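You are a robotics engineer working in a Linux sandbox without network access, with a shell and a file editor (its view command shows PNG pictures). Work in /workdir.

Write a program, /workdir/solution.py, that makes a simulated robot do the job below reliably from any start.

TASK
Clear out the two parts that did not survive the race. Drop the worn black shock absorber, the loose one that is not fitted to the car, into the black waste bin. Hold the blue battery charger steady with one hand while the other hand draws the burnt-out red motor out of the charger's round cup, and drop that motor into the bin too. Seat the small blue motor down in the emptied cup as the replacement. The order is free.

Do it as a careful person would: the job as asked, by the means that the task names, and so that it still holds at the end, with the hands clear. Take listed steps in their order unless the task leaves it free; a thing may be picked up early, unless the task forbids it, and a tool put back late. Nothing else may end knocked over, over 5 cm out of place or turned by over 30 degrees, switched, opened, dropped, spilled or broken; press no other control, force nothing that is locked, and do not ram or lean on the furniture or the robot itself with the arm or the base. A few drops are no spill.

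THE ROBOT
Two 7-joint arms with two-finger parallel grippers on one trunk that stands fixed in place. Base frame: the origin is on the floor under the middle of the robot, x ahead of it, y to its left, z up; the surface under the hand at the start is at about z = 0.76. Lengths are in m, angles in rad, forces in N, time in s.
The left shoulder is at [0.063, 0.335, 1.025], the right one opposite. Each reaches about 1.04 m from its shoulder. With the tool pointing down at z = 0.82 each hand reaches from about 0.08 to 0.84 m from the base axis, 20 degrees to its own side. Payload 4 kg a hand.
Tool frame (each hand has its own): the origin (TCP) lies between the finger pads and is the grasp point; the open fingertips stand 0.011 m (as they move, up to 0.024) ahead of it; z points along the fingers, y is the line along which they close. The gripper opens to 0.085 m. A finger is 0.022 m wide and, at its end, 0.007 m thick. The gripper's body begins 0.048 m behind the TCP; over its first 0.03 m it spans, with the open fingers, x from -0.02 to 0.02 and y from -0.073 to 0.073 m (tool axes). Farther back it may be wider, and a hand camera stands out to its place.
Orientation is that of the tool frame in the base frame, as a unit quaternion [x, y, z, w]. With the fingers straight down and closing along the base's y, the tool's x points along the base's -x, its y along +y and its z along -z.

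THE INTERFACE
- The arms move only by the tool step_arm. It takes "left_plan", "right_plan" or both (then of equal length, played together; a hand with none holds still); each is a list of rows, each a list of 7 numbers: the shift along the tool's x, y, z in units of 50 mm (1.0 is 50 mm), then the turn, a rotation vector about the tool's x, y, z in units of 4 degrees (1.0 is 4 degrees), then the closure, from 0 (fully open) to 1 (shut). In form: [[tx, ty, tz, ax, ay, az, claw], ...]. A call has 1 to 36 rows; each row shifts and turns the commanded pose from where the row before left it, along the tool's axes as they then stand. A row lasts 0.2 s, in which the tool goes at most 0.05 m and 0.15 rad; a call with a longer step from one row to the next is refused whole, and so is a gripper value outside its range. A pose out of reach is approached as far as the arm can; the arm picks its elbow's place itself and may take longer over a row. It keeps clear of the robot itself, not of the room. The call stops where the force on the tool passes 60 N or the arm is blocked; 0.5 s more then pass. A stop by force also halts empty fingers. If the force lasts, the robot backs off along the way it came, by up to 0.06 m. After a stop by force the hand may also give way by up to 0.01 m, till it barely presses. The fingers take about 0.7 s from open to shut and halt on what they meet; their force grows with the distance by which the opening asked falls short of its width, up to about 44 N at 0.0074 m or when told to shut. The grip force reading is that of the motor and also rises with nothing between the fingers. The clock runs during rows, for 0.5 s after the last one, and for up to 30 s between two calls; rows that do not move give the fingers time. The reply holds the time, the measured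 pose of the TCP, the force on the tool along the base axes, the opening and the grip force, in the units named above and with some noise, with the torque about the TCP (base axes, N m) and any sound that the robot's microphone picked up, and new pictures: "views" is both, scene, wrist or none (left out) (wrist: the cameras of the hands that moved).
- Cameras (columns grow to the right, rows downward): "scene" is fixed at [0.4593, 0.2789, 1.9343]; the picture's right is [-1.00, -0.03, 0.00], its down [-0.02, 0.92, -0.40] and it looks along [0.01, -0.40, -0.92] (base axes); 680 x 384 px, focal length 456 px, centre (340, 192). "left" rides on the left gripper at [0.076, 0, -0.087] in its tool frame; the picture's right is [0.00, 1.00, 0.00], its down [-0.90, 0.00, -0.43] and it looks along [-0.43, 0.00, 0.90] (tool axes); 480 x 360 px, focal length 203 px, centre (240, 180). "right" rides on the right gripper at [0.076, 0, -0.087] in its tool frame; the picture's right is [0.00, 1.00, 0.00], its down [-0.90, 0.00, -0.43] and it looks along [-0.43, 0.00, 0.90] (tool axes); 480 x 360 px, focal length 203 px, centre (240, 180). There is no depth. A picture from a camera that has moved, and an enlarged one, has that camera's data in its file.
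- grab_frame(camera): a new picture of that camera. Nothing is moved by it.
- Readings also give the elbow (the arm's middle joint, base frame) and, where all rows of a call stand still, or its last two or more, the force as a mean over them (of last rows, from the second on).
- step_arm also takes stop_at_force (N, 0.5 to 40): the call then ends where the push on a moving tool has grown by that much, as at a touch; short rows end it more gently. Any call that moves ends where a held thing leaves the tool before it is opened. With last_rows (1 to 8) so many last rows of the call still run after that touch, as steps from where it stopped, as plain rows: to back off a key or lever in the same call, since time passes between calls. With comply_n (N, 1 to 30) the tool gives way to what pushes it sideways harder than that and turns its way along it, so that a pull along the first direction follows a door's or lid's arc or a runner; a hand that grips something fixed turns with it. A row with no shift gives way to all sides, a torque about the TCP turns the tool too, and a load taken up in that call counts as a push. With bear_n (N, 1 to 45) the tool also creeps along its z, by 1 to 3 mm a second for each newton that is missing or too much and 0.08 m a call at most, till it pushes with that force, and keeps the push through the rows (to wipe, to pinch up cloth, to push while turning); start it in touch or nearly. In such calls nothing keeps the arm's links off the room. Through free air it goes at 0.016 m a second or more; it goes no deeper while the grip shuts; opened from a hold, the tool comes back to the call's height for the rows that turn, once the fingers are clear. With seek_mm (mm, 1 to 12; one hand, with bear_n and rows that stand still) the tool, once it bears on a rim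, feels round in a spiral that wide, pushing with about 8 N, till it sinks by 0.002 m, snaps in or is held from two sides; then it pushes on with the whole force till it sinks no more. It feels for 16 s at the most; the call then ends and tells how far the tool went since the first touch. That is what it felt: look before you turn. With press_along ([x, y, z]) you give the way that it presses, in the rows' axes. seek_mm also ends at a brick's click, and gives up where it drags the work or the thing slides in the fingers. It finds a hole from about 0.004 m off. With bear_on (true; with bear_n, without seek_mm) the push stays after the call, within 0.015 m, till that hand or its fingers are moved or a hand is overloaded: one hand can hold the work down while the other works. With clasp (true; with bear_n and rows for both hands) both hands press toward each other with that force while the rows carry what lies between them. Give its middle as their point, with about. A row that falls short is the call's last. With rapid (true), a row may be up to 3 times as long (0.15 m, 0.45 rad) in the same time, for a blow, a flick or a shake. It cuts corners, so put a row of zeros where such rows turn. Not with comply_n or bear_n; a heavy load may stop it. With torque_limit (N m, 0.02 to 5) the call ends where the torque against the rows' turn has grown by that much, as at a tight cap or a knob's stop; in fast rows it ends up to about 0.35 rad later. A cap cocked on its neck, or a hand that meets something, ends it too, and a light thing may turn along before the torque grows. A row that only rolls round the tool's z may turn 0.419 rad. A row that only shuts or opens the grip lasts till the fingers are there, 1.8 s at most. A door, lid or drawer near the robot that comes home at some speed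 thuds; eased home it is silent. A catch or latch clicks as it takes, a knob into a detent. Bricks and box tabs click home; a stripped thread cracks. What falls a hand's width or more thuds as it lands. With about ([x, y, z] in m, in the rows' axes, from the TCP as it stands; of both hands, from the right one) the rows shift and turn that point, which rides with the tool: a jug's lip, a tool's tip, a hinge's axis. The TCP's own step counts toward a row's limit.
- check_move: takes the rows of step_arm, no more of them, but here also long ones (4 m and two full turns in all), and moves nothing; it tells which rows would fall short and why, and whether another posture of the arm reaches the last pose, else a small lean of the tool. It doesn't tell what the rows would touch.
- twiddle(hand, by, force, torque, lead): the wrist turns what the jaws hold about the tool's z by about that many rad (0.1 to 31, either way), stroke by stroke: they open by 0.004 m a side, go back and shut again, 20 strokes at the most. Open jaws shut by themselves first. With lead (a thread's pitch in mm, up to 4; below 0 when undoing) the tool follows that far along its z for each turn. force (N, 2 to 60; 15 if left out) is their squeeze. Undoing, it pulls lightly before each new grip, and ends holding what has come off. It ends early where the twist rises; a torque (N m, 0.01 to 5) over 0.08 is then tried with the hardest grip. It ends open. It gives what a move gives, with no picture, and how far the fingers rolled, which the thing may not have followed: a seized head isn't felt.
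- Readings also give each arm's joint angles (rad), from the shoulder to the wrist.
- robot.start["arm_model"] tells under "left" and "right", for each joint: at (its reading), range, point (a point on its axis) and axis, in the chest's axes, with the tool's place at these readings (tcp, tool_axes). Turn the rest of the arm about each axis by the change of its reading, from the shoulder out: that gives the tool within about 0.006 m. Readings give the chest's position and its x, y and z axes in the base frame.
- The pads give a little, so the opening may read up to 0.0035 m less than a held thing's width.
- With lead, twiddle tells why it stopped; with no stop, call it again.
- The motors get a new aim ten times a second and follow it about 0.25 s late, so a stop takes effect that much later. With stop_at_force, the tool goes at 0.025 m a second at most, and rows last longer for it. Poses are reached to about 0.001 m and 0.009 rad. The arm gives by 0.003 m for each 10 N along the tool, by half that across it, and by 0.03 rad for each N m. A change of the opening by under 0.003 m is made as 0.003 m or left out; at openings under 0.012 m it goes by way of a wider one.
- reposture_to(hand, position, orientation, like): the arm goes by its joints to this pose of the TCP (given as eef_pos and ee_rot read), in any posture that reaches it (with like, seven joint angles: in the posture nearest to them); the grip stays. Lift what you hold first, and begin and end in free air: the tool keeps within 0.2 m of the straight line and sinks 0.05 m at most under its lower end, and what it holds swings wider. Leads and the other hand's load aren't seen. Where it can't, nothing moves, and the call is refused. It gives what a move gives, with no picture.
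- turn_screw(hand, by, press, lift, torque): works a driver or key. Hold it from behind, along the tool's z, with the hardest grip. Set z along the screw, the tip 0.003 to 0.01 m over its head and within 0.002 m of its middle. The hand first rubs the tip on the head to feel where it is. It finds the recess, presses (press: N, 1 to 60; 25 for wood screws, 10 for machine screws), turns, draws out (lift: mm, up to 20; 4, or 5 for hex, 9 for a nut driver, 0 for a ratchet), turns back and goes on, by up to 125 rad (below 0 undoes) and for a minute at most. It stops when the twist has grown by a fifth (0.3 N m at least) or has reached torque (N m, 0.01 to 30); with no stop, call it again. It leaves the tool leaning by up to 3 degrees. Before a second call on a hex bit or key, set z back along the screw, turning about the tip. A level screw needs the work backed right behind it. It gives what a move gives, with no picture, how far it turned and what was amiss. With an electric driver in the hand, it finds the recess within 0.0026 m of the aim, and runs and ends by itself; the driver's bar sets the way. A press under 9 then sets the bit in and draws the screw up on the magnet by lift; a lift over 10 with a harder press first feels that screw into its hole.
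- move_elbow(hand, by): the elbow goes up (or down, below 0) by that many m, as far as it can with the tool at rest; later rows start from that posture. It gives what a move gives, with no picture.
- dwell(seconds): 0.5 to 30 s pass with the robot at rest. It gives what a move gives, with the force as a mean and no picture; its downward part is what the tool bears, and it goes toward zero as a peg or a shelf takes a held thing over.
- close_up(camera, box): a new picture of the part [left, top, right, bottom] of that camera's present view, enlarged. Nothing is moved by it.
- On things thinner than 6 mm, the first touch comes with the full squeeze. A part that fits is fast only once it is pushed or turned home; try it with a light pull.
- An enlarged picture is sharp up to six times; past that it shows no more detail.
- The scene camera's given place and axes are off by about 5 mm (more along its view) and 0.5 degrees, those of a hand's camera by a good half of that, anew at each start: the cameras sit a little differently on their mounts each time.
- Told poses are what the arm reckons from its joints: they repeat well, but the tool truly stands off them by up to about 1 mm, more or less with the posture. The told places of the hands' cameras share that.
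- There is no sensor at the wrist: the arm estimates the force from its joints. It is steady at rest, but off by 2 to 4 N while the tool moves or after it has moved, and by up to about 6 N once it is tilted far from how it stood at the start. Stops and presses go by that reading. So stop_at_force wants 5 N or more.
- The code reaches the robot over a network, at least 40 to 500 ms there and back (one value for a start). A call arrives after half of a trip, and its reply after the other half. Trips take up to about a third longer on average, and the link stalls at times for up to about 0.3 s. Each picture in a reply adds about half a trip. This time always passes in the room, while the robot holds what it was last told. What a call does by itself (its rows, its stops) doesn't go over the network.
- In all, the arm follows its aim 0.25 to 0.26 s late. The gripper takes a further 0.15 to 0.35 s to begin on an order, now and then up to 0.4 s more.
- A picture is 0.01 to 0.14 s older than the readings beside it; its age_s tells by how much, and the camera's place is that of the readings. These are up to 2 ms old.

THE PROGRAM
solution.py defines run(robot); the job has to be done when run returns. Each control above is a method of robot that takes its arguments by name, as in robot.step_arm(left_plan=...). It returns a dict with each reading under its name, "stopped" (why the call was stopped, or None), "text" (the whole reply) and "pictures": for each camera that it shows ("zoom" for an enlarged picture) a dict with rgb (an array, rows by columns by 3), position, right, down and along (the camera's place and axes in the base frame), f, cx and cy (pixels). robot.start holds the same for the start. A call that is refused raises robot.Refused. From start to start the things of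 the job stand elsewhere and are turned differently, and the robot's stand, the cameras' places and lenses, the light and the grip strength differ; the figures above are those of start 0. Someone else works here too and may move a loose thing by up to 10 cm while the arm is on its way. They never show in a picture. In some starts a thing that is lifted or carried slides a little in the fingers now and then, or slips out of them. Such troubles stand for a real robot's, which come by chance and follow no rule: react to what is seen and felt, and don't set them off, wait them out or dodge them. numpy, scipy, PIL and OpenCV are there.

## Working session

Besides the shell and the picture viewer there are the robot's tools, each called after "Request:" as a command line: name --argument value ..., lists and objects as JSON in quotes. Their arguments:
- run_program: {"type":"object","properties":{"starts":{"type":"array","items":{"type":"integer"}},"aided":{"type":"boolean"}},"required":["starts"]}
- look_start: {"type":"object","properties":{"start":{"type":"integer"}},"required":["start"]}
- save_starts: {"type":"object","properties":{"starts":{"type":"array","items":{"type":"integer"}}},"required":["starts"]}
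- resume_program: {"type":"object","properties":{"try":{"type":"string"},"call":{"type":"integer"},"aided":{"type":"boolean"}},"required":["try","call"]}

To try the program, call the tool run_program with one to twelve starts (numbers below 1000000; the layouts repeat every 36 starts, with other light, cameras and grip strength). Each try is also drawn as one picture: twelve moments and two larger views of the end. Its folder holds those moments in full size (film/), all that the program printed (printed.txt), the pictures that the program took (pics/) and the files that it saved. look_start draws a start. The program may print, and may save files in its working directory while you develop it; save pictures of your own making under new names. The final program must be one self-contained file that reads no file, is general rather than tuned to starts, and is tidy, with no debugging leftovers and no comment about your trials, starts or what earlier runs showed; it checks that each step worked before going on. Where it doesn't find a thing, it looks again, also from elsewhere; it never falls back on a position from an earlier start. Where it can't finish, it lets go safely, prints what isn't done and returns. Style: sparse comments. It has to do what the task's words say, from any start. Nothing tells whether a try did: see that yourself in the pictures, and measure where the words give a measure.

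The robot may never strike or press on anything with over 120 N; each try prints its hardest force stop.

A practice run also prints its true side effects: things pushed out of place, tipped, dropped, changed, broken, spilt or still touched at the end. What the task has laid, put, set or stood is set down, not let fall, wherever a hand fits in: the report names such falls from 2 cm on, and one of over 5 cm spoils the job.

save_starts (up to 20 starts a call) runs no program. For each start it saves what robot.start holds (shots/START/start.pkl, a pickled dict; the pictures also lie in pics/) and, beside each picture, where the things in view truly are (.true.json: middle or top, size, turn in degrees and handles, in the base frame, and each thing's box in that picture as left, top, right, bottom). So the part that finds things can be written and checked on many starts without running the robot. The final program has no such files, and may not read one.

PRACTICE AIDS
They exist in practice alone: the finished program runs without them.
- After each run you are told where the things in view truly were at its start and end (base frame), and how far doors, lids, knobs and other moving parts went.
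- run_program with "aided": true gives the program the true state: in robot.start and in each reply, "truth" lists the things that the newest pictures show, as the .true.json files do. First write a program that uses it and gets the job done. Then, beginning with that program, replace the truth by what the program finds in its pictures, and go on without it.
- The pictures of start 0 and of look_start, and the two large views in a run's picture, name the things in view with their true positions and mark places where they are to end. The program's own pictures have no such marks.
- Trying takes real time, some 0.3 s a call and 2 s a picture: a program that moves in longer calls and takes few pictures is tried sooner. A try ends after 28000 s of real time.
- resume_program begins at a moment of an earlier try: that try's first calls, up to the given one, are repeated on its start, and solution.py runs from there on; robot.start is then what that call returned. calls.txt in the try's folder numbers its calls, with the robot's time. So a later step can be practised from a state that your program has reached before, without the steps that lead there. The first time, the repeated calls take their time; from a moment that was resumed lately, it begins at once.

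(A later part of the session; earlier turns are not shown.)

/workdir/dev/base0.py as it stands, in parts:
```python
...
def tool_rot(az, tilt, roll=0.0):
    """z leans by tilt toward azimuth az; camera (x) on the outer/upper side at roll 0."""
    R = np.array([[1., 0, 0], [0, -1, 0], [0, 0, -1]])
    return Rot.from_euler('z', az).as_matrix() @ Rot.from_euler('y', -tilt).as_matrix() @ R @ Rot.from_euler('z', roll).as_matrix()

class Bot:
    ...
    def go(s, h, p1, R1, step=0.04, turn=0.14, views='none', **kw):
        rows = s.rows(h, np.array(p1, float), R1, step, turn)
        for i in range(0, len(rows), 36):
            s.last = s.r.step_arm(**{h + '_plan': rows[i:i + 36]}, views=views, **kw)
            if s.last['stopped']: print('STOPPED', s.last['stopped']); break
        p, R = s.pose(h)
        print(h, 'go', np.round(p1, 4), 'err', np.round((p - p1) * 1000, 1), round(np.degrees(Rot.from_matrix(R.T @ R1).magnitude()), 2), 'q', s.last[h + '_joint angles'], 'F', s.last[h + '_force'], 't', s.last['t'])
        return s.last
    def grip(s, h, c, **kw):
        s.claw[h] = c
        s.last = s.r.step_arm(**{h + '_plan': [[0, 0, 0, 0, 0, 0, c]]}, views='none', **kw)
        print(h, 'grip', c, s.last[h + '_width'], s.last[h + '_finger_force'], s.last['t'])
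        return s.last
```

```bash
cd /workdir/runs/003_start0 && ls . pics film && cut -c1-700 printed.txt | sed -n 2,80p; cat calls.txt | cut -c1-200
```

```text
.:
calls.txt
film
film.png
pics
printed.txt
solution.py

film:
00_0s.png
01_0s.png
02_6s.png
03_6s.png
04_13s.png
05_13s.png
06_15s.png
07_15s.png
08_17s.png
09_17s.png
10_18s.png
11_18s.png

pics:
000_left.json
000_left.png
000_right.json
000_right.png
000_scene.json
000_scene.png
001_zoom.json
001_zoom.png
003_left.json
003_left.png
003_scene.json
003_scene.png
004_zoom.json
004_zoom.png
005_zoom.json
005_zoom.png
006_left.json
006_left.png
007_zoom.json
007_zoom.png
010_left.json
010_left.png
010_scene.json
010_scene.png
011_zoom.json
011_zoom.png
012_left.json
012_left.png
012_scene.json
012_scene.png
013_zoom.json
013_zoom.png
/workdir/runs/003_start0
3.10 times; it has an f, cx and cy of its own
{'position': array([0.4593, 0.2789, 1.9343]), 'right': array([-0.9997, -0.0263,  0.    ]), 'down': array([-0.0241,  0.9182, -0.3953]), 'along': array([ 0.0104, -0.3952, -0.9185]), 'f': 1413.6, 'cx': 41.2, 'cy': -117.7, 'age_s': 0.035} (384, 680, 3)
left go [0.45 0.2  1.15] err [-0.7  1.1 -0.4] 0.08 q [0.473, 0.23, 0.213, 1.265, -0.047, 1.651, 1.3] F [-0.1, 0.3, 2.0] t 3.5
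t: 3.5
left_eef_pos: [0.4493, 0.2011, 1.1496]
left_ee_rot: [0.708, -0.707, 0.0, 0.0]
left_force: [-0.1, 0.3, 2.0]
left_ft_torque: [-0.17, -0.01, -0.01]
left_width: 0.0851
left_finger_force: 0.1
left_joint angles: [0.473, 0.23, 0.213, 1.265, -0.047, 1.651, 1.3]
left_elbow: [0.1488, 0.2911, 1.4341]
right_eef_pos: [0.3628, -0.0989, 1.2211]
right_ee_rot: [-0.001, 1.0, 0.0, 0.0]
right_force: [0.0, -0.1, -0.2]
right_ft_torque: [0.0, 0.01, -0.02]
right_width: 0.0851
right_finger_force: 0.0
right_joint angles: [0.564, 0.195, -0.117, 1.077, 0.024, 1.869, 2.471]
right_elbow: [0.1322, -0.2911, 1.4381]
left joints allow a turn about the tool's z of: [1.745, -5.061]
chest position: [-0.0, 0.0, 1.0249]
chest axes: [[1.0, 0.0, 0.0], [0.0, 1.0, 0.0], [0.0, 0.0, 1.0]]
left go [0.58 0.11 0.95] err [ 0.6 -0.9 -0.3] 0.4 q [0.693, 0.443, 0.398, 1.745, -0.307, 0.567, 0.206] F [-0.8, 1.7, 2.6] t 6.2
2.00 times; it has an f, cx and cy of its own
{'position': array([0.611, 0.098, 1.061]), 'right': array([-0.3436, -0.9391,  0.0012]), 'down': array([-0.939 ,  0.3436,  0.0092]), 'along': array([-0.0091,  0.002 , -0.9999]), 'f': 405.6, 'cx': 240.0, 'cy': 180.0, 'age_s': 0.047} (360, 480, 3)
left go [0.5  0.12 0.9 ] err [12.2 -2.   8.7] 6.1 q [0.272, 0.592, -0.351, 2.531, -0.335, -1.035, 0.241] F [2.1, 1.4, 2.4] t 9.6
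left go [0.6  0.12 1.  ] err [0.  0.1 0.3] 0.57 q [0.773, 0.353, 0.538, 1.82, -0.496, 0.442, 0.421] F [0.3, 1.6, 0.1] t 12.5
left go [ 0.8  -0.06  0.9 ] err [ 2.4  2.1 -1.3] 0.48 q [0.637, 1.042, 0.442, 0.852, -0.546, 0.717, 0.272] F [-0.2, 1.5, 0.6] t 14.8
left go [0.83 0.17 0.9 ] err [-0.8 -1.6  1.1] 0.39 q [0.3, 0.841, 0.182, 1.367, -0.695, 0.194, 0.611] F [0.3, 1.7, 1.8] t 17.2
{'stopped': None, 'text': 'left hand would fall short: row 1 (row 1: joint 4 at its end (1 is at the shoulder); short by 0.166 m and 0.0 rad; no clear posture reaches the last pose from here)', 'left hand would fall short': 'row 1 (row 1: joint 4 at its end (1 is at the shoulder); short by 0.166 m and 0.0 rad; no clear posture reaches the last pose from here)', 'truth': [{'name': 'shock absorber', 'centre': [0.834, -0.078, 0.781], 'size': [0.061, 0.022, 0.016], 'yaw': -90.0, 'tilt': 0, 'foot_top_z': [0.773, 0.789]}, {'name': 'waste bin', 'centre': [0.415, -0.238, 0.895], 'size': [0.24, 0.24, 0.27], 'yaw': -76.0, 'tilt': 0, 'foot_top_z': [0.76, 1.03]}, {'name': 'battery charger', 'centre': [0
1 0.1 s close_up
2 3.5 s step_arm
3 6.2 s step_arm
4 6.6 s close_up
5 6.9 s close_up
6 9.6 s step_arm
7 9.9 s close_up
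8 12.5 s step_arm
9 14.8 s step_arm
10 15.2 s close_up
11 17.2 s step_arm
12 17.6 s close_up
13 17.9 s check_move
```

View /workdir/runs/003_start0/film.png

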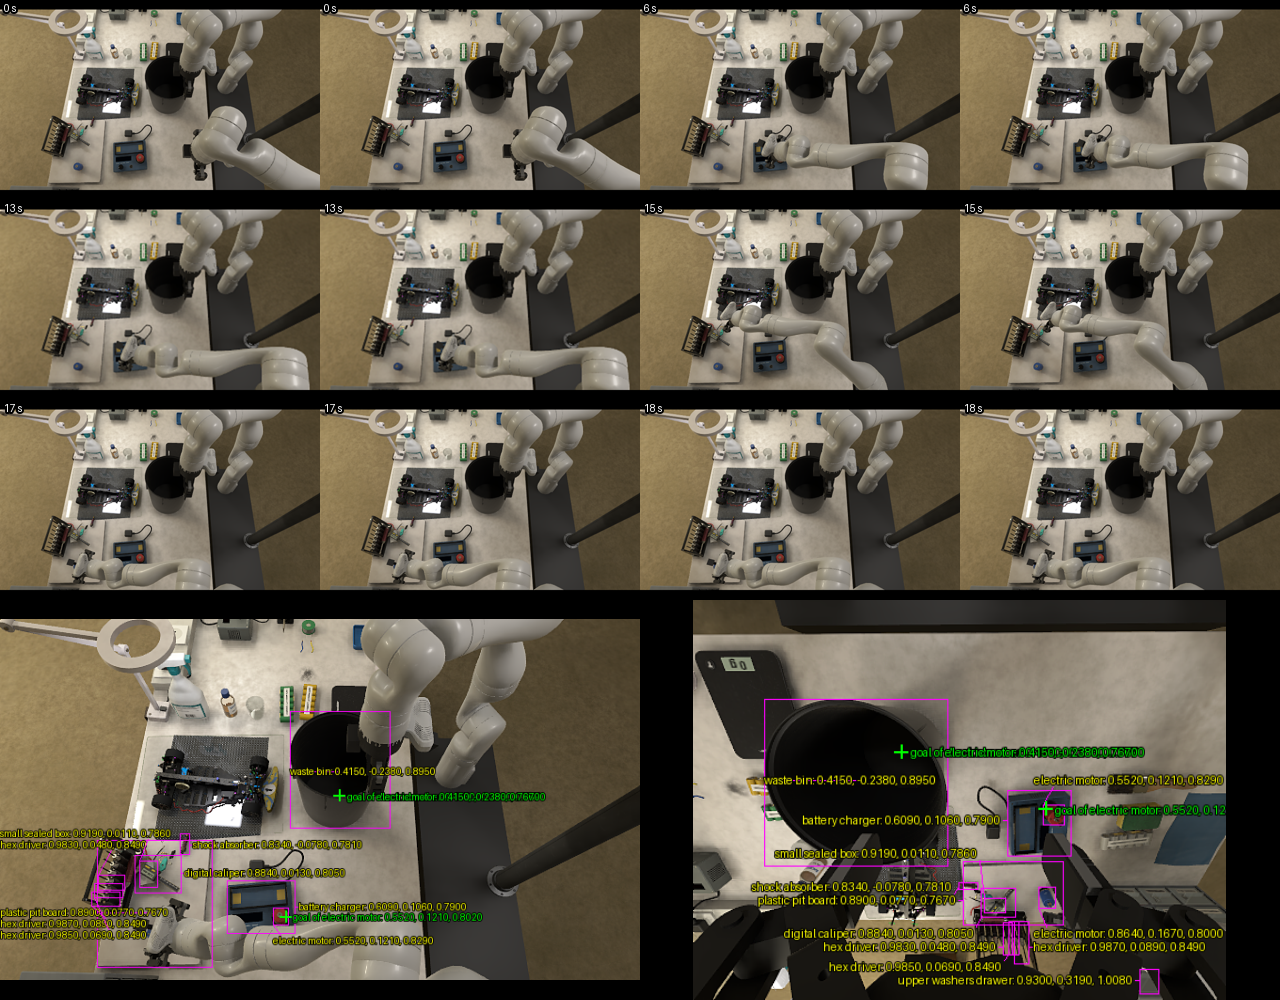

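```bash
cd /workdir && cat > dev/mont.py <<'EOF'
import sys, cv2, numpy as np
def mont(ims, cols, out, size=None):
    ims=[cv2.imread(i) if isinstance(i,str) else i for i in ims]
    if size: ims=[cv2.resize(i,(int(i.shape[1]*min(size[0]/i.shape[1],size[1]/i.shape[0])),int(i.shape[0]*min(size[0]/i.shape[1],size[1]/i.shape[0]))),interpolation=cv2.INTER_AREA if i.shape[1]>size[0] else cv2.INTER_CUBIC) for i in ims]
    H=max(i.shape[0] for i in ims); W=max(i.shape[1] for i in ims)
    rows=(len(ims)+cols-1)//cols
    M=np.zeros((rows*H,cols*W,3),np.uint8)
    for k,i in enumerate(ims):
        if i.ndim==2: i=cv2.cvtColor(i,cv2.COLOR_GRAY2BGR)
        M[k//cols*H:k//cols*H+i.shape[0],k%cols*W:k%cols*W+i.shape[1]]=i
    cv2.imwrite(out,M)
if __name__=='__main__':
    mont(sys.argv[3:],int(sys.argv[2]),sys.argv[1])
EOF
cd runs/003_start0/pics && python3 /workdir/dev/mont.py /workdir/v/a.png 3 003_left.png 004_zoom.png 007_zoom.png 010_left.png 011_zoom.png 013_zoom.png 012_left.png 006_left.png
```

```text
(no output)
```

View /workdir/v/a.png

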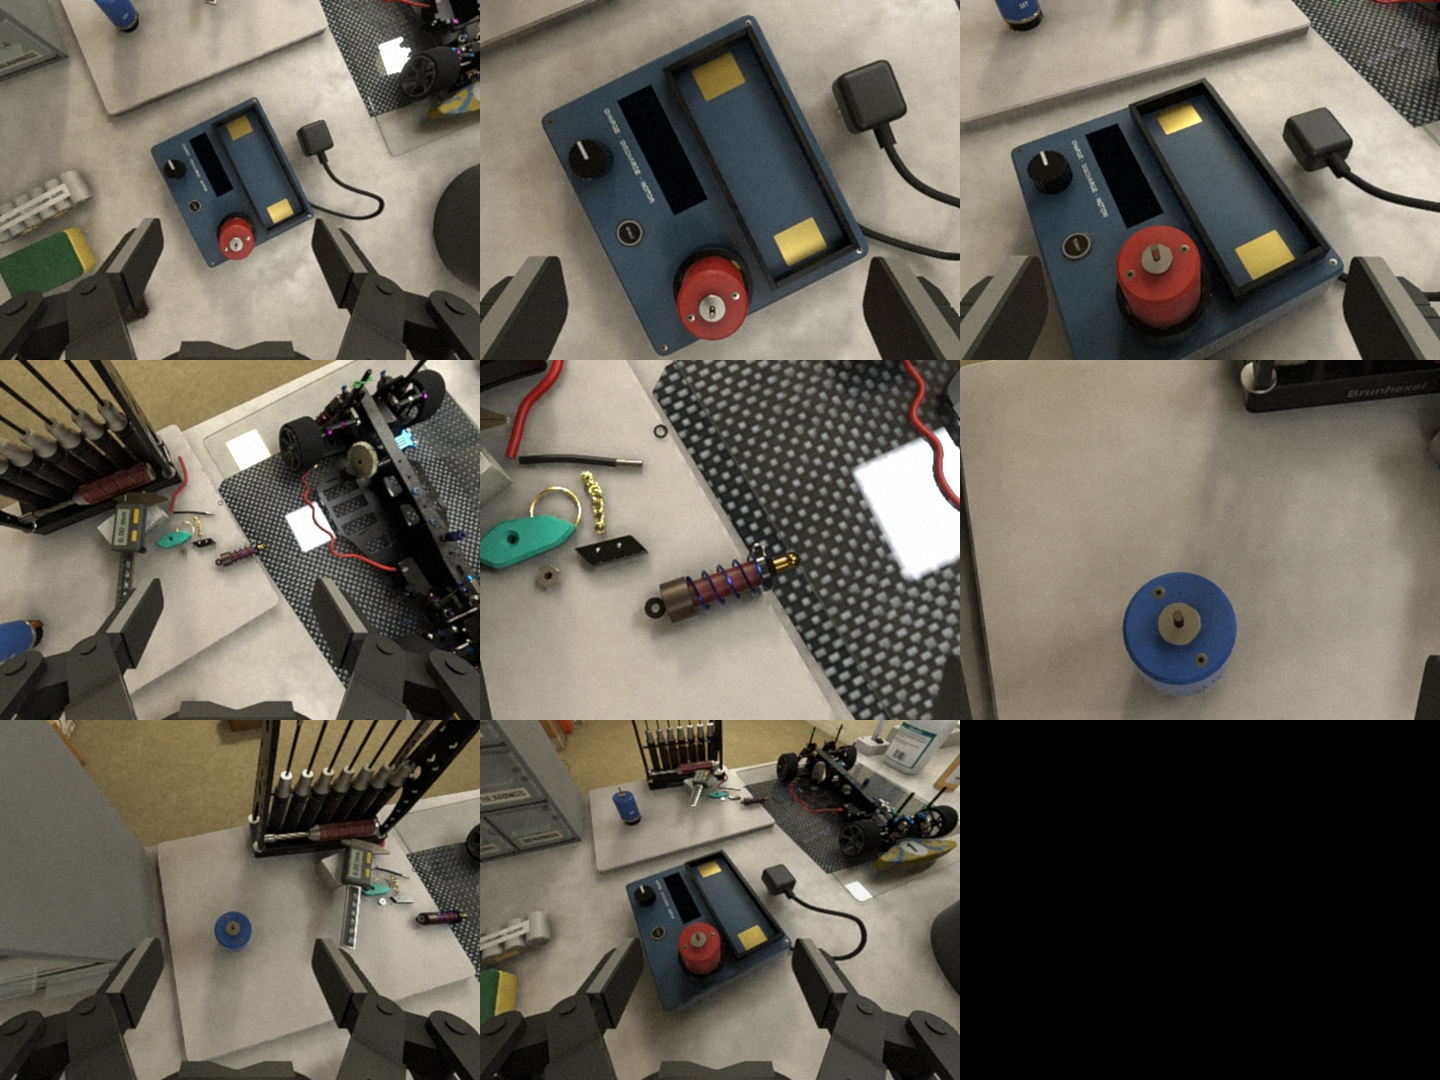

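```bash
cd /workdir && cat dev/base0.py > solution.py && cat >> solution.py <<'EOF'

def look_at(cam, target, up):
    """tool pose whose camera is at cam and looks at target"""
    a = np.array(target, float) - cam; a /= np.linalg.norm(a)
    u = np.array(up, float); u = u - a * (u @ a); u /= np.linalg.norm(u)
    d = -u; r = np.cross(d, a)
    C = np.array([[0, 1, 0], [-0.9022, 0, -0.4313], [-0.4313, 0, 0.9022]])
    R = np.array([r, d, a]).T @ C
    return np.array(cam) - R @ np.array([0.076, 0, -0.087]), R

def run(robot):
    b = Bot(robot)
    out = []
    def snap(tag, cam):
        r = robot.close_up(camera=cam, box=[100, 20, 380, 230])
        out.append((tag, r['pictures']['zoom'], {k: v for k, v in b.last.items() if k not in ('pictures', 'text')}))
    b.go('right', [0.45, -0.3, 1.25], tool_rot(np.radians(90), 0))
    b.go('right', [0.55, -0.25, 1.2], tool_rot(np.radians(90), np.radians(60)))
    p, R = look_at(np.array([0.55, -0.3, 1.22]), [0.55, 0.2, 1.12], [0, 0, 1])
    b.go('right', p, R)
    b.go('left', [0.55, 0.2, 1.1], tool_rot(np.radians(-90), 0))
    snap('a', 'right')
    b.go('left', [0.55, 0.2, 1.1], tool_rot(np.radians(0), 0))
    snap('b', 'right')
    b.go('left', [0.55, 0.2, 1.1], tool_rot(np.radians(90), 0))
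    snap('c', 'right')
    b.grip('left', 0.47)
    snap('d', 'right')
    b.grip('left', 1.0)
    snap('e', 'right')
    b.grip('left', 0.0)
    for c in (0.2, 0.3, 0.4, 0.6, 0.8, 0.9, 0.0):
        b.grip('left', c)
    pickle.dump(out, open('out.pkl', 'wb'))
EOF
```

```text
(no output)
```

Request:
run_program --starts '[0]'

```text
start 0: the program ran to its end; ended at 33 s after 21 calls; force stops 0; side effects: none; picture: runs/004_start0/film.png
truly, at the start (base frame, m): shock absorber middle [0.834, -0.078, 0.781], turned -90.0 degrees; waste bin middle [0.415, -0.238, 0.895], turned -76.0 degrees; battery charger middle [0.609, 0.106, 0.79], turned -174.0 degrees; electric motor middle [0.552, 0.121, 0.829], turned -174.0 degrees; electric motor middle [0.864, 0.167, 0.8], turned -70.0 degrees; charger motor cup top [0.552, 0.121, 0.802], turned -174.0 degrees
truly, at the end (base frame, m): shock absorber middle [0.834, -0.078, 0.781], turned -90.0 degrees; waste bin middle [0.415, -0.238, 0.895], turned -76.0 degrees; battery charger middle [0.609, 0.106, 0.79], turned -174.0 degrees; electric motor middle [0.552, 0.121, 0.829], turned -174.0 degrees; electric motor middle [0.864, 0.167, 0.8], turned -70.0 degrees; charger motor cup top [0.552, 0.121, 0.802], turned -174.0 degrees; charger start key middle [0.598, 0.16, 0.802], slid to -0.0 (shut 0.0, open 0.002); charger mode dial middle [0.648, 0.165, 0.81], turned to 0.0 degrees (shut 0.0, open 120.0); sponge middle [0.59, 0.38, 0.776]; paint brush middle [0.5, 0.39, 0.768], turned -90.0 degrees; battery charger cord middle [0.539, -0.021, 0.789]; charger plug middle [0.626, -0.013, 0.781], turned -89.0 degrees; battery pack middle [0.668, 0.37, 0.771], turned -82.0 degrees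; front right car wheel middle [0.656, -0.177, 0.793], turned to -0.0 degrees (shut 0.0, open 360.0); front suspension arm middle [0.651, -0.212, 0.782], turned to -0.0 degrees (shut 0.0, open 6.0); front left car wheel middle [0.644, -0.326, 0.793], turned to -0.0 degrees (shut 0.0, open 360.0)
truly, parts that move: front left car wheel turns from 0 (shut) to 360 (open) degrees: -0 at the start, -0 to -0 on the way, -0 at the end; front right car wheel turns from 0 (shut) to 360 (open) degrees: -0 at the start, -0 to -0 on the way, -0 at the end; front suspension arm turns from 0 (shut) to 6 (open) degrees: -0 at the start, -0 to -0 on the way, -0 at the end; front suspension arm turns from 0 (shut) to 6 (open) degrees: -0 at the start, -0 to -0 on the way, -0 at the end; spray bottle trigger turns from 0 (shut) to 20 (open) degrees: -0 at the start, -0 to -0 on the way, -0 at the end; charger start key slides from 0 (shut) to 2 (open) mm: -0 at the start, -0 to -0 on the way, -0 at the end; charger mode dial turns from 0 (shut) to 120 (open) degrees: 0 at the start, 0 to 0 on the way, 0 at the end; front suspension arm turns from 0 (shut) to 6 (open) degrees: -0 at the start, -0 to -0 on the way, -0 at the end
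right go [ 0.45 -0.3   1.25] err [-0.2 -0.6  0.1] 0.3 q [0.222, 0.248, 0.241, 0.911, -0.068, 1.99, 1.552] F [-0.1, -0.7, 0.1] t 3.0
right go [ 0.55 -0.25  1.2 ] err [ 0.1  0.1 -0.3] 0.31 q [-0.272, 0.529, 0.173, 1.148, -1.056, 1.887, 1.89] F [1.2, -1.0, -0.7] t 5.3
right go [ 0.55   -0.197   1.1677] err [ 0.2 -0.1  0.6] 0.37 q [-0.506, 0.826, -0.295, 1.578, -1.389, 1.806, 2.334] F [2.3, 0.7, -2.6] t 7.4
left go [0.55 0.2  1.1 ] err [ 0.2  0.5 -1. ] 0.18 q [0.435, 0.48, 0.325, 1.072, -0.143, 1.611, 1.421] F [-0.4, 0.2, 1.6] t 10.6
left go [0.55 0.2  1.1 ] err [-0.1  0.   1. ] 0.41 q [0.595, 0.51, 0.646, 1.077, -0.304, 1.642, -0.042] F [-0.6, 0.1, 1.8] t 14.0
left go [0.55 0.2  1.1 ] err [ 0.1 -0.2 -0.7] 0.3 q [0.761, 0.588, 1.019, 1.091, -0.494, 1.695, -1.461] F [0.0, 0.4, 2.5] t 17.4
left grip 0.47 0.0452 0.1 19.2
left grip 1.0 0.0 35.4 21.0
left grip 0.0 0.0848 0.1 23.2
left grip 0.2 0.068 0.1 24.7
left grip 0.3 0.0599 0.1 26.0
left grip 0.4 0.0508 0.0 27.3
left grip 0.6 0.034 0.1 28.6
left grip 0.8 0.0167 0.2 29.9
left grip 0.9 0.0079 0.0 31.2
left grip 0.0 0.0851 0.1 33.1
```

```bash
cd /workdir && cat > dev/gr.py <<'EOF'
import pickle, numpy as np, cv2, sys
sys.path.insert(0,'dev')
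from mont import mont
from scipy.spatial.transform import Rotation as Rot
out=pickle.load(open('runs/004_start0/out.pkl','rb'))
def proj(p,X):
    d=X-p['position']; z=d@p['along']
    return np.stack([p['cx']+p['f']*(d@p['right'])/z,p['cy']+p['f']*(d@p['down'])/z],-1)
ims=[]
for tag,p,st in out:
    if tag=='c': continue
    P=np.array(st['left_eef_pos']);R=Rot.from_quat(st['left_ee_rot']).as_matrix()
    ax=0 if tag=='b' else 1
    s=2000
    u=np.arange(-0.14,0.14,1/s); v=np.arange(-0.36,0.05,1/s)
    U,V=np.meshgrid(u,v)
    X=P+U[...,None]*R[:,ax]+V[...,None]*R[:,2]
    uv=proj(p,X).astype(np.float32)
    im=cv2.remap(p['rgb'][:,:,::-1],uv[...,0],uv[...,1],cv2.INTER_CUBIC)
    im=(255*(im/255.)**0.6).astype(np.uint8)
    for k in np.arange(-0.12,0.13,0.02):
        x=int((k+0.14)*s); 
        for kk in np.arange(-0.34,0.05,0.02):
            y=int((kk+0.36)*s); cv2.circle(im,(x,y),1,(0,255,255),-1)
            if k<-0.11: cv2.putText(im,f'{kk*1000:.0f}',(0,y+4),0,0.35,(0,0,255),1)
        cv2.putText(im,f'{k*1000:.0f}',(x-10,12),0,0.35,(0,0,255),1)
    ims.append(im)
mont([ims[1],ims[0],ims[2]],3,'v/a.png')
EOF
python3 dev/gr.py
```

```text
(no output)
```

View /workdir/v/a.png

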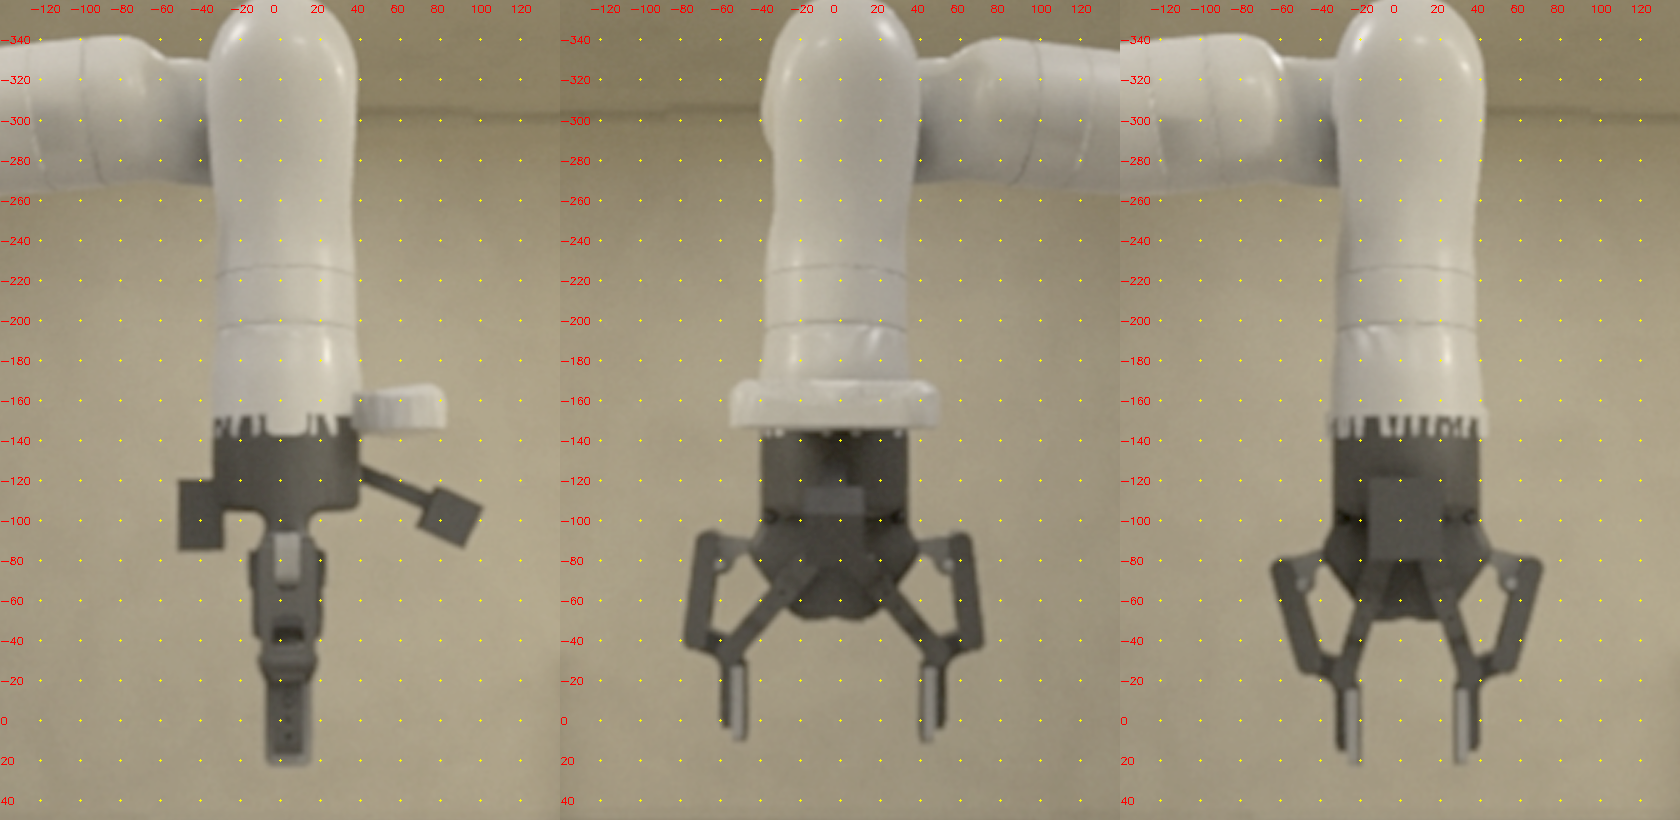

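```bash
cd /workdir && cat > dev/kin0.py <<'EOF'
import pickle, numpy as np
from scipy.spatial.transform import Rotation as Rot
exec(open('dev/base0.py').read())
d=pickle.load(open('shots/0/start.pkl','rb'))
class Arm:
    def __init__(s,m,chest):
        s.q0=np.array(m['at']); s.pt=np.array(m['point'])+chest; s.ax=np.array(m['axis']); s.ax/=np.linalg.norm(s.ax,axis=1)[:,None]
        s.tcp=np.array(m['tcp'])+chest; s.R=np.array(m['tool_axes']).T; s.rng=np.array(m['range'])
    def fk(s,q):
        R=np.eye(3);t=np.zeros(3);P=[];A=[]
        for i in range(7):
            p=R@s.pt[i]+t;a=R@s.ax[i];P.append(p);A.append(a)
            Q=Rot.from_rotvec(a*(q[i]-s.q0[i])).as_matrix()
            R=Q@R;t=Q@(t-p)+p
        return R@s.tcp+t,R@s.R,np.array(P),np.array(A)
    def follow(s,q,p1,R1,n=30,W=np.ones(7)):
        p0,R0,_,_=s.fk(q); rv=Rot.from_matrix(R0.T@R1).as_rotvec()
        for k in range(1,n+1):
            pt=p0+(np.array(p1)-p0)*k/n;Rt=R0@Rot.from_rotvec(rv*k/n).as_matrix()
            for it in range(3):
                p,R,P,A=s.fk(q)
                J=np.vstack([np.cross(A,p-P).T,A.T])*W
                e=np.r_[pt-p,Rot.from_matrix(Rt@R.T).as_rotvec()]
                q=q+W*(J.T@np.linalg.solve(J@J.T+1e-5*np.eye(6),e))
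        return q
if __name__=='__main__':
    L=Arm(d['arm_model']['left'],np.array(d['chest position']))
    Rr=Arm(d['arm_model']['right'],np.array(d['chest position']))
    r=np.radians
    seq=[(L,d['left_joint angles'],[([0.45,0.2,1.15],tool_rot(r(-90),0),[0.473, 0.23, 0.213, 1.265, -0.047, 1.651, 1.3]),([0.58, 0.11, 0.95], tool_rot(r(-20), r(25)),[0.693, 0.443, 0.398, 1.745, -0.307, 0.567, 0.206])]),
     (L,[0.773, 0.353, 0.538, 1.82, -0.496, 0.442, 0.421],[([0.80, -0.06, 0.90], tool_rot(r(-28), r(35)),[0.637, 1.042, 0.442, 0.852, -0.546, 0.717, 0.272]),([0.83, 0.17, 0.90], tool_rot(r(-12), r(45)),[0.3, 0.841, 0.182, 1.367, -0.695, 0.194, 0.611])]),
     (L,d['left_joint angles'],[([0.55,0.2,1.1],tool_rot(r(-90),0),[0.435, 0.48, 0.325, 1.072, -0.143, 1.611, 1.421]),([0.55,0.2,1.1],tool_rot(0,0),[0.595, 0.51, 0.646, 1.077, -0.304, 1.642, -0.042]),([0.55,0.2,1.1],tool_rot(r(90),0),[0.761, 0.588, 1.019, 1.091, -0.494, 1.695, -1.461])]),
     (Rr,d['right_joint angles'],[([0.45, -0.3, 1.25],tool_rot(r(90),0),[0.222, 0.248, 0.241, 0.911, -0.068, 1.99, 1.552]),([0.55, -0.25, 1.2],tool_rot(r(90),r(60)),[-0.272, 0.529, 0.173, 1.148, -1.056, 1.887, 1.89])])]
    for A,q,st in seq:
        for p,R,qt in st:
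            qq=A.follow(np.array(q),p,R); print(np.round(qq,3),qt,np.round(A.fk(qt)[0]-p,4)); q=qt
EOF
python3 dev/kin0.py
```

```text
[ 0.497  0.233  0.245  1.262 -0.056  1.653  1.308] [0.473, 0.23, 0.213, 1.265, -0.047, 1.651, 1.3] [-0.0004  0.0011 -0.0002]
[ 0.69   0.439  0.391  1.753 -0.296  0.557  0.199] [0.693, 0.443, 0.398, 1.745, -0.307, 0.567, 0.206] [ 0.0007 -0.0013  0.0003]
[ 0.648  1.039  0.466  0.861 -0.587  0.721  0.298] [0.637, 1.042, 0.442, 0.852, -0.546, 0.717, 0.272] [ 0.0023  0.0021 -0.0017]
[ 0.3    0.844  0.182  1.366 -0.68   0.189  0.597] [0.3, 0.841, 0.182, 1.367, -0.695, 0.194, 0.611] [-0.0009 -0.002   0.0016]
[ 0.433  0.48   0.326  1.07  -0.149  1.613  1.423] [0.435, 0.48, 0.325, 1.072, -0.143, 1.611, 1.421] [-0.      0.0004 -0.0008]
[ 0.604  0.513  0.661  1.079 -0.307  1.641 -0.031] [0.595, 0.51, 0.646, 1.077, -0.304, 1.642, -0.042] [-0.0004 -0.0004  0.0009]
[ 0.75   0.584  1.002  1.086 -0.488  1.697 -1.471] [0.761, 0.588, 1.019, 1.091, -0.494, 1.695, -1.461] [-0.0002 -0.0006 -0.001 ]
[ 0.246  0.247  0.271  0.915 -0.072  1.988  1.559] [0.222, 0.248, 0.241, 0.911, -0.068, 1.99, 1.552] [ 0.0003 -0.0005  0.0001]
[-0.287  0.528  0.148  1.154 -1.05   1.877  1.886] [-0.272, 0.529, 0.173, 1.148, -1.056, 1.887, 1.89] [ 0.      0.     -0.0001]
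```

```bash
cd /workdir && cat >> dev/base0.py <<'EOF'

def look_at(cam, target, up):
    a = np.array(target, float) - cam; a /= np.linalg.norm(a)
    u = np.array(up, float); u = u - a * (u @ a); u /= np.linalg.norm(u)
    d = -u; r = np.cross(d, a)
    C = np.array([[0, 1, 0], [-0.9022, 0, -0.4313], [-0.4313, 0, 0.9022]])
    R = np.array([r, d, a]).T @ C
    return np.array(cam) - R @ np.array([0.076, 0, -0.087]), R
rad = np.radians
EOF
cat dev/base0.py > solution.py && cat >> solution.py <<'EOF'

def run(robot):
    b = Bot(robot)
    out = []; T = {}
    def snap(tag, cam, box=None):
        r = robot.close_up(camera=cam, box=box) if box else robot.grab_frame(camera=cam)
        out.append((tag, r['pictures']['zoom' if box else cam], {k: v for k, v in b.last.items() if k not in ('pictures', 'text')}))
        for t in r.get('truth', []):
            T.setdefault((t['name'], tuple(np.round(t.get('centre', t.get('top')), 2))), t)
    b.go('right', [0.45, -0.35, 1.25], tool_rot(rad(90), 0))
    b.go('right', [0.62, -0.35, 1.1], tool_rot(rad(0), rad(45))); snap('r1', 'right')
    b.go('right', [0.68, -0.3, 1.0], tool_rot(rad(0), rad(70))); snap('r2', 'right')
    b.go('right', [0.68, -0.3, 1.2], tool_rot(rad(-10), rad(90))); snap('r3', 'right')
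    b.go('right', [0.68, -0.55, 1.2], tool_rot(rad(0), rad(90))); snap('r4', 'right')
    b.go('right', [0.45, -0.45, 1.25], tool_rot(rad(0), rad(10)))
    b.go('left', [0.5, 0.2, 1.2], tool_rot(rad(-90), 0))
    b.go('left', [0.8, 0.35, 1.25], tool_rot(rad(0), rad(35))); snap('l1', 'left')
    b.go('left', [0.85, 0.05, 1.15], tool_rot(rad(-10), rad(40))); snap('l2', 'left')
    b.go('left', [0.7, 0.35, 1.0], tool_rot(rad(0), rad(70))); snap('l3', 'left')
    b.go('left', [0.75, 0.1, 0.92], tool_rot(rad(-10), rad(70))); snap('l4', 'left')
    b.go('left', [0.75, 0.17, 0.83], tool_rot(rad(-5), rad(80))); snap('l5', 'left'); snap('l5z', 'left', [180, 110, 300, 200])
    b.go('left', [0.75, 0.1, 0.95], tool_rot(rad(-10), rad(50)))
    b.go('left', [0.88, 0.1, 0.98], tool_rot(rad(-10), rad(50))); snap('l6', 'left')
    b.go('left', [0.6, 0.2, 1.05], tool_rot(rad(-30), rad(30)))
    b.go('left', [0.5, 0.2, 0.93], tool_rot(rad(-60), rad(60)))
    b.go('left', [0.50, 0.17, 0.84], tool_rot(rad(-50), rad(70))); snap('l7', 'left'); snap('l7z', 'left', [160, 100, 320, 220])
    pickle.dump((out, T), open('out.pkl', 'wb'))
EOF
```

```text
(no output)
```

Request:
run_program --starts '[0]' --aided true

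```text
start 0: the program ran to its end; ended at 51 s after 30 calls; force stops 0; side effects: none; picture: runs/005_start0/film.png
truly, at the start (base frame, m): shock absorber middle [0.834, -0.078, 0.781], turned -90.0 degrees; waste bin middle [0.415, -0.238, 0.895], turned -76.0 degrees; battery charger middle [0.609, 0.106, 0.79], turned -174.0 degrees; electric motor middle [0.552, 0.121, 0.829], turned -174.0 degrees; electric motor middle [0.864, 0.167, 0.8], turned -70.0 degrees; charger motor cup top [0.552, 0.121, 0.802], turned -174.0 degrees
truly, at the end (base frame, m): shock absorber middle [0.834, -0.078, 0.781], turned -90.0 degrees; waste bin middle [0.415, -0.237, 0.895], turned -75.0 degrees; battery charger middle [0.609, 0.106, 0.79], turned -174.0 degrees; electric motor middle [0.552, 0.121, 0.829], turned -174.0 degrees; electric motor middle [0.864, 0.167, 0.8], turned -70.0 degrees; charger motor cup top [0.552, 0.121, 0.802], turned -174.0 degrees; motor shaft middle [0.552, 0.121, 0.836], turned to 0.0 degrees (shut 0.0, open 360.0); charger start key middle [0.598, 0.16, 0.802], slid to -0.0 (shut 0.0, open 0.002); charger mode dial middle [0.648, 0.165, 0.81], turned to -0.0 degrees (shut 0.0, open 120.0); battery charger cord middle [0.539, -0.021, 0.789]; charger plug middle [0.626, -0.013, 0.781], turned -89.0 degrees; motor shaft middle [0.864, 0.167, 0.807], turned to -0.0 degrees (shut 0.0, open 360.0); front right car wheel middle [0.656, -0.177, 0.793], turned to -0.0 degrees (shut 0.0, open 360.0); plastic pit board middle [0.89, 0.077, 0.767], turned -90.0 degrees; front suspension arm middle [0.651, -0.212, 0.782], turned to -0.0 degrees (shut 0.0, open 6.0); wire connector middle [0.866, -0.046, 0.776], turned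 -90.0 degrees
truly, parts that move: spray bottle trigger turns from 0 (shut) to 20 (open) degrees: -0 at the start, -0 to -0 on the way, -0 at the end; front left car wheel turns from 0 (shut) to 360 (open) degrees: -0 at the start, -0 to -0 on the way, -0 at the end; front suspension arm turns from 0 (shut) to 6 (open) degrees: -0 at the start, -0 to -0 on the way, -0 at the end; front suspension arm turns from 0 (shut) to 6 (open) degrees: -0 at the start, -0 to -0 on the way, -0 at the end; front right car wheel turns from 0 (shut) to 360 (open) degrees: -0 at the start, -0 to -0 on the way, -0 at the end; left steering hub turns from -18 (shut) to 18 (open) degrees: -0 at the start, -0 to -0 on the way, -0 at the end; right steering hub turns from -18 (shut) to 18 (open) degrees: -0 at the start, -0 to -0 on the way, -0 at the end; spur gear turns from 0 (shut) to 360 (open) degrees: -0 at the start, -0 to -0 on the way, -0 at the end
right go [ 0.45 -0.35  1.25] err [-0.1  0.  -0.1] 0.34 q [0.126, 0.246, 0.283, 0.915, -0.072, 1.99, 1.684] F [-0.1, -0.8, 0.0] t 3.0
right go [ 0.62 -0.35  1.1 ] err [0.1 1.7 0.6] 0.18 q [0.262, 0.122, 0.365, 1.857, -0.274, 0.4, 0.295] F [1.9, -0.9, -0.3] t 6.3
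right go [ 0.68 -0.3   1.  ] err [ 0.8 -0.3  4.8] 1.55 q [-0.244, 0.524, -0.428, 2.189, -0.269, -0.775, 0.347] F [3.7, -3.0, 9.6] t 9.1
right go [ 0.68 -0.3   1.2 ] err [-5.6 -0.3 -5.4] 1.51 q [-0.042, 0.319, -0.38, 2.147, -0.579, -1.045, 0.456] F [2.5, -1.2, -2.2] t 11.9
right go [ 0.68 -0.55  1.2 ] err [-0.5  0.7  0. ] 0.41 q [-1.11, 0.461, -0.674, 1.948, 0.719, -0.742, -0.262] F [3.2, 0.4, -2.8] t 14.3
right go [ 0.45 -0.45  1.25] err [-1.1 -1.4 -0.4] 0.6 q [-1.148, 0.353, -1.335, 1.03, 0.375, 1.817, -0.005] F [2.9, 0.4, -0.3] t 19.3
left go [0.5 0.2 1.2] err [0.  0.  0.3] 0.26 q [0.429, 0.387, 0.272, 0.881, -0.103, 1.883, 1.361] F [-0.5, 0.1, 2.2] t 22.4
left go [0.8  0.35 1.25] err [-0.8  0.2 -1.4] 0.42 q [-0.026, 0.843, 0.517, 0.038, -0.532, 1.648, 0.037] F [-0.7, 1.3, 0.5] t 26.3
left go [0.85 0.05 1.15] err [-2.5  0.3  0.2] 0.19 q [0.407, 1.033, 0.693, 0.033, -0.546, 1.395, -0.182] F [1.2, 2.0, 1.9] t 30.1
left go [0.7  0.35 1.  ] err [ 0.2 -0.3  1.9] 0.44 q [-0.272, 0.545, -0.286, 2.147, -0.038, -0.749, 0.171] F [1.8, -0.8, 1.6] t 34.2
left go [0.75 0.1  0.92] err [ 0.7 -0.3 -0.9] 0.29 q [0.236, 0.85, -0.269, 1.871, -0.393, -0.859, 0.379] F [0.8, 2.8, 1.8] t 36.6
left go [0.75 0.17 0.83] err [ -0.1 -12.3  20.2] 1.98 q [0.178, 1.107, -0.251, 1.916, -0.255, -1.292, 0.236] F [-1.0, -9.5, 26.9] t 38.3
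left go [0.75 0.1  0.95] err [ -3.9  10.  -20.6] 1.94 q [0.311, 0.691, -0.11, 1.698, -1.009, -0.265, 0.927] F [1.1, 1.4, 3.2] t 40.8
left go [0.88 0.1  0.98] err [ 0.   0.4 -1.8] 0.41 q [0.649, 0.974, 0.815, 1.086, -1.061, 0.51, 0.515] F [0.5, 0.5, 1.6] t 42.8
left go [0.6  0.2  1.05] err [-0.6 -0.4 -0.4] 0.43 q [0.738, 0.332, 0.827, 1.688, -0.686, 0.852, 0.888] F [-0.8, 1.6, 1.8] t 45.5
left go [0.5  0.2  0.93] err [-0.3  0.3 -0.8] 0.22 q [-0.183, 0.56, 0.192, 2.267, -1.587, 1.121, 2.768] F [-0.4, 2.2, -0.2] t 48.4
left go [0.5  0.17 0.84] err [0.8 0.3 0.2] 0.29 q [0.321, 1.194, 0.761, 2.456, -2.114, 1.991, 3.049] F [0.8, 0.5, 2.3] t 50.6
```

```bash
cd /workdir && python3 -c "
import pickle,sys,cv2
sys.path.insert(0,'dev')
from mont import mont
out,T=pickle.load(open('runs/005_start0/out.pkl','rb'))
for k,t in sorted(T.items()):
    print(t['name'],t.get('centre',t.get('top')),t.get('size',''),t.get('yaw',''),t.get('foot_top_z',''))
ims=[]
for tag,p,st in out:
    im=p['rgb'][:,:,::-1].copy(); cv2.putText(im,tag,(5,20),0,0.7,(0,255,255),2); ims.append(im)
mont(ims[:5]+ims[6:8]+ims[9:12]+ims[13:]+ims[5:6],3,'v/a.png')
"
```

```text
32 mm spur gear [0.888, 0.43, 0.847] [0.032, 0.032, 0.004] -90.0 [0.845, 0.849]
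34 mm spur gear [0.928, 0.404, 0.847] [0.034, 0.034, 0.004] -90.0 [0.845, 0.849]
aerial nut [0.753, -0.258, 0.823] [0.009, 0.009, 0.013] -90.0 [0.817, 0.83]
battery charger [0.609, 0.106, 0.79] [0.17, 0.15, 0.06] -174.0 [0.76, 0.82]
battery charger cord [0.539, -0.021, 0.789]   
battery pack [0.575, -0.56, 0.771] [0.137, 0.046, 0.023] -87.0 [0.76, 0.783]
battery pack [0.668, 0.37, 0.771] [0.137, 0.046, 0.023] -82.0 [0.76, 0.783]
carbon fibre sheet [0.779, -0.265, 0.76] [0.35, 0.307, 0.001] -90.0 [0.76, 0.761]
charger mode dial [0.648, 0.165, 0.81]   
charger motor cup [0.552, 0.121, 0.802] [0.04, 0.04] -174.0 
charger plug [0.626, -0.013, 0.781] [0.036, 0.04, 0.043] -89.0 [0.759, 0.804]
charger start key [0.598, 0.16, 0.802]   
digital caliper [0.884, 0.013, 0.805] [0.1, 0.126, 0.013] -90.0 [0.798, 0.811]
drive pins drawer [0.93, 0.513, 1.008]   
electric motor [0.552, 0.121, 0.829] [0.036, 0.036, 0.054] -174.0 [0.802, 0.856]
electric motor [0.864, 0.167, 0.8] [0.036, 0.036, 0.054] -70.0 [0.773, 0.827]
front left car wheel [0.644, -0.326, 0.793]   
front right car wheel [0.656, -0.177, 0.793]   
front suspension arm [0.645, -0.291, 0.782]   
front suspension arm [0.651, -0.212, 0.782]   
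glass set-up plate [0.787, -0.276, 0.763] [0.348, 0.446, 0.004] -90.0 [0.761, 0.765]
hex driver [0.977, -0.033, 0.849] [0.017, 0.017, 0.143] -95.0 [0.778, 0.921]
hex driver [0.979, -0.013, 0.849] [0.017, 0.017, 0.143] -95.0 [0.778, 0.921]
hex driver [0.98, 0.008, 0.849] [0.017, 0.017, 0.143] -95.0 [0.778, 0.921]
hex driver [0.982, 0.028, 0.849] [0.017, 0.017, 0.143] -95.0 [0.778, 0.921]
hex driver [0.983, 0.048, 0.849] [0.017, 0.017, 0.143] -95.0 [0.778, 0.921]
hex driver [0.985, 0.069, 0.849] [0.017, 0.017, 0.143] -95.0 [0.778, 0.921]
hex driver [0.987, 0.089, 0.849] [0.017, 0.017, 0.143] -95.0 [0.778, 0.921]
key ring [0.888, -0.024, 0.777] [0.057, 0.023, 0.007] -90.0 [0.773, 0.78]
left steering hub [0.65, -0.311, 0.792]   
lower screws drawer [0.93, 0.61, 0.935]   
lower washers drawer [0.93, 0.319, 0.935]   
lower wheel nuts drawer [0.93, 0.416, 0.935]   
measuring cup [0.67, -0.525, 0.79] [0.058, 0.057, 0.06] -90.0 [0.76, 0.82]
model car chassis [0.765, -0.254, 0.817] [0.156, 0.36, 0.094] -90.0 [0.77, 0.864]
motor shaft [0.552, 0.121, 0.836]   
motor shaft [0.864, 0.167, 0.807]   
nut driver [0.961, 0.037, 0.803] [0.143, 0.025, 0.019] -90.0 [0.793, 0.812]
oil bottle cap [0.755, -0.53, 0.863] [0.024, 0.024, 0.016] -90.0 [0.855, 0.871]
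plastic pit board [0.89, 0.077, 0.767] [0.34, 0.275, 0.013] -90.0 [0.76, 0.773]
right steering hub [0.659, -0.193, 0.792]   
shock absorber [0.834, -0.078, 0.781] [0.061, 0.022, 0.016] -90.0 [0.773, 0.789]
shock oil bottle [0.755, -0.53, 0.814] [0.044, 0.044, 0.108] -90.0 [0.76, 0.868]
shocks drawer [0.93, 0.513, 0.935]   
small sealed box [0.919, 0.011, 0.786] [0.069, 0.049, 0.025] -90.0 [0.773, 0.798]
spray bottle [0.872, -0.522, 0.895] [0.111, 0.058, 0.27] 0.0 [0.76, 1.03]
spray bottle trigger [0.835, -0.522, 0.985]   
spur gear [0.862, -0.262, 0.794]   
tool stand [0.981, 0.03, 0.861] [0.177, 0.073, 0.176] -90.0 [0.773, 0.949]
upper bearings drawer [0.93, 0.319, 0.862]   
upper screws drawer [0.93, 0.61, 1.008]   
upper spur gears drawer [0.93, 0.416, 0.862]   
upper washers drawer [0.93, 0.319, 1.008]   
upper wheel nuts drawer [0.93, 0.416, 1.008]   
waste bin [0.415, -0.238, 0.895] [0.24, 0.24, 0.27] -76.0 [0.76, 1.03]
wheel hex spacer [0.868, -0.021, 0.776] [0.009, 0.008, 0.005] -90.0 [0.773, 0.778]
wire connector [0.866, -0.046, 0.776] [0.025, 0.014, 0.006] -90.0 [0.773, 0.779]
```

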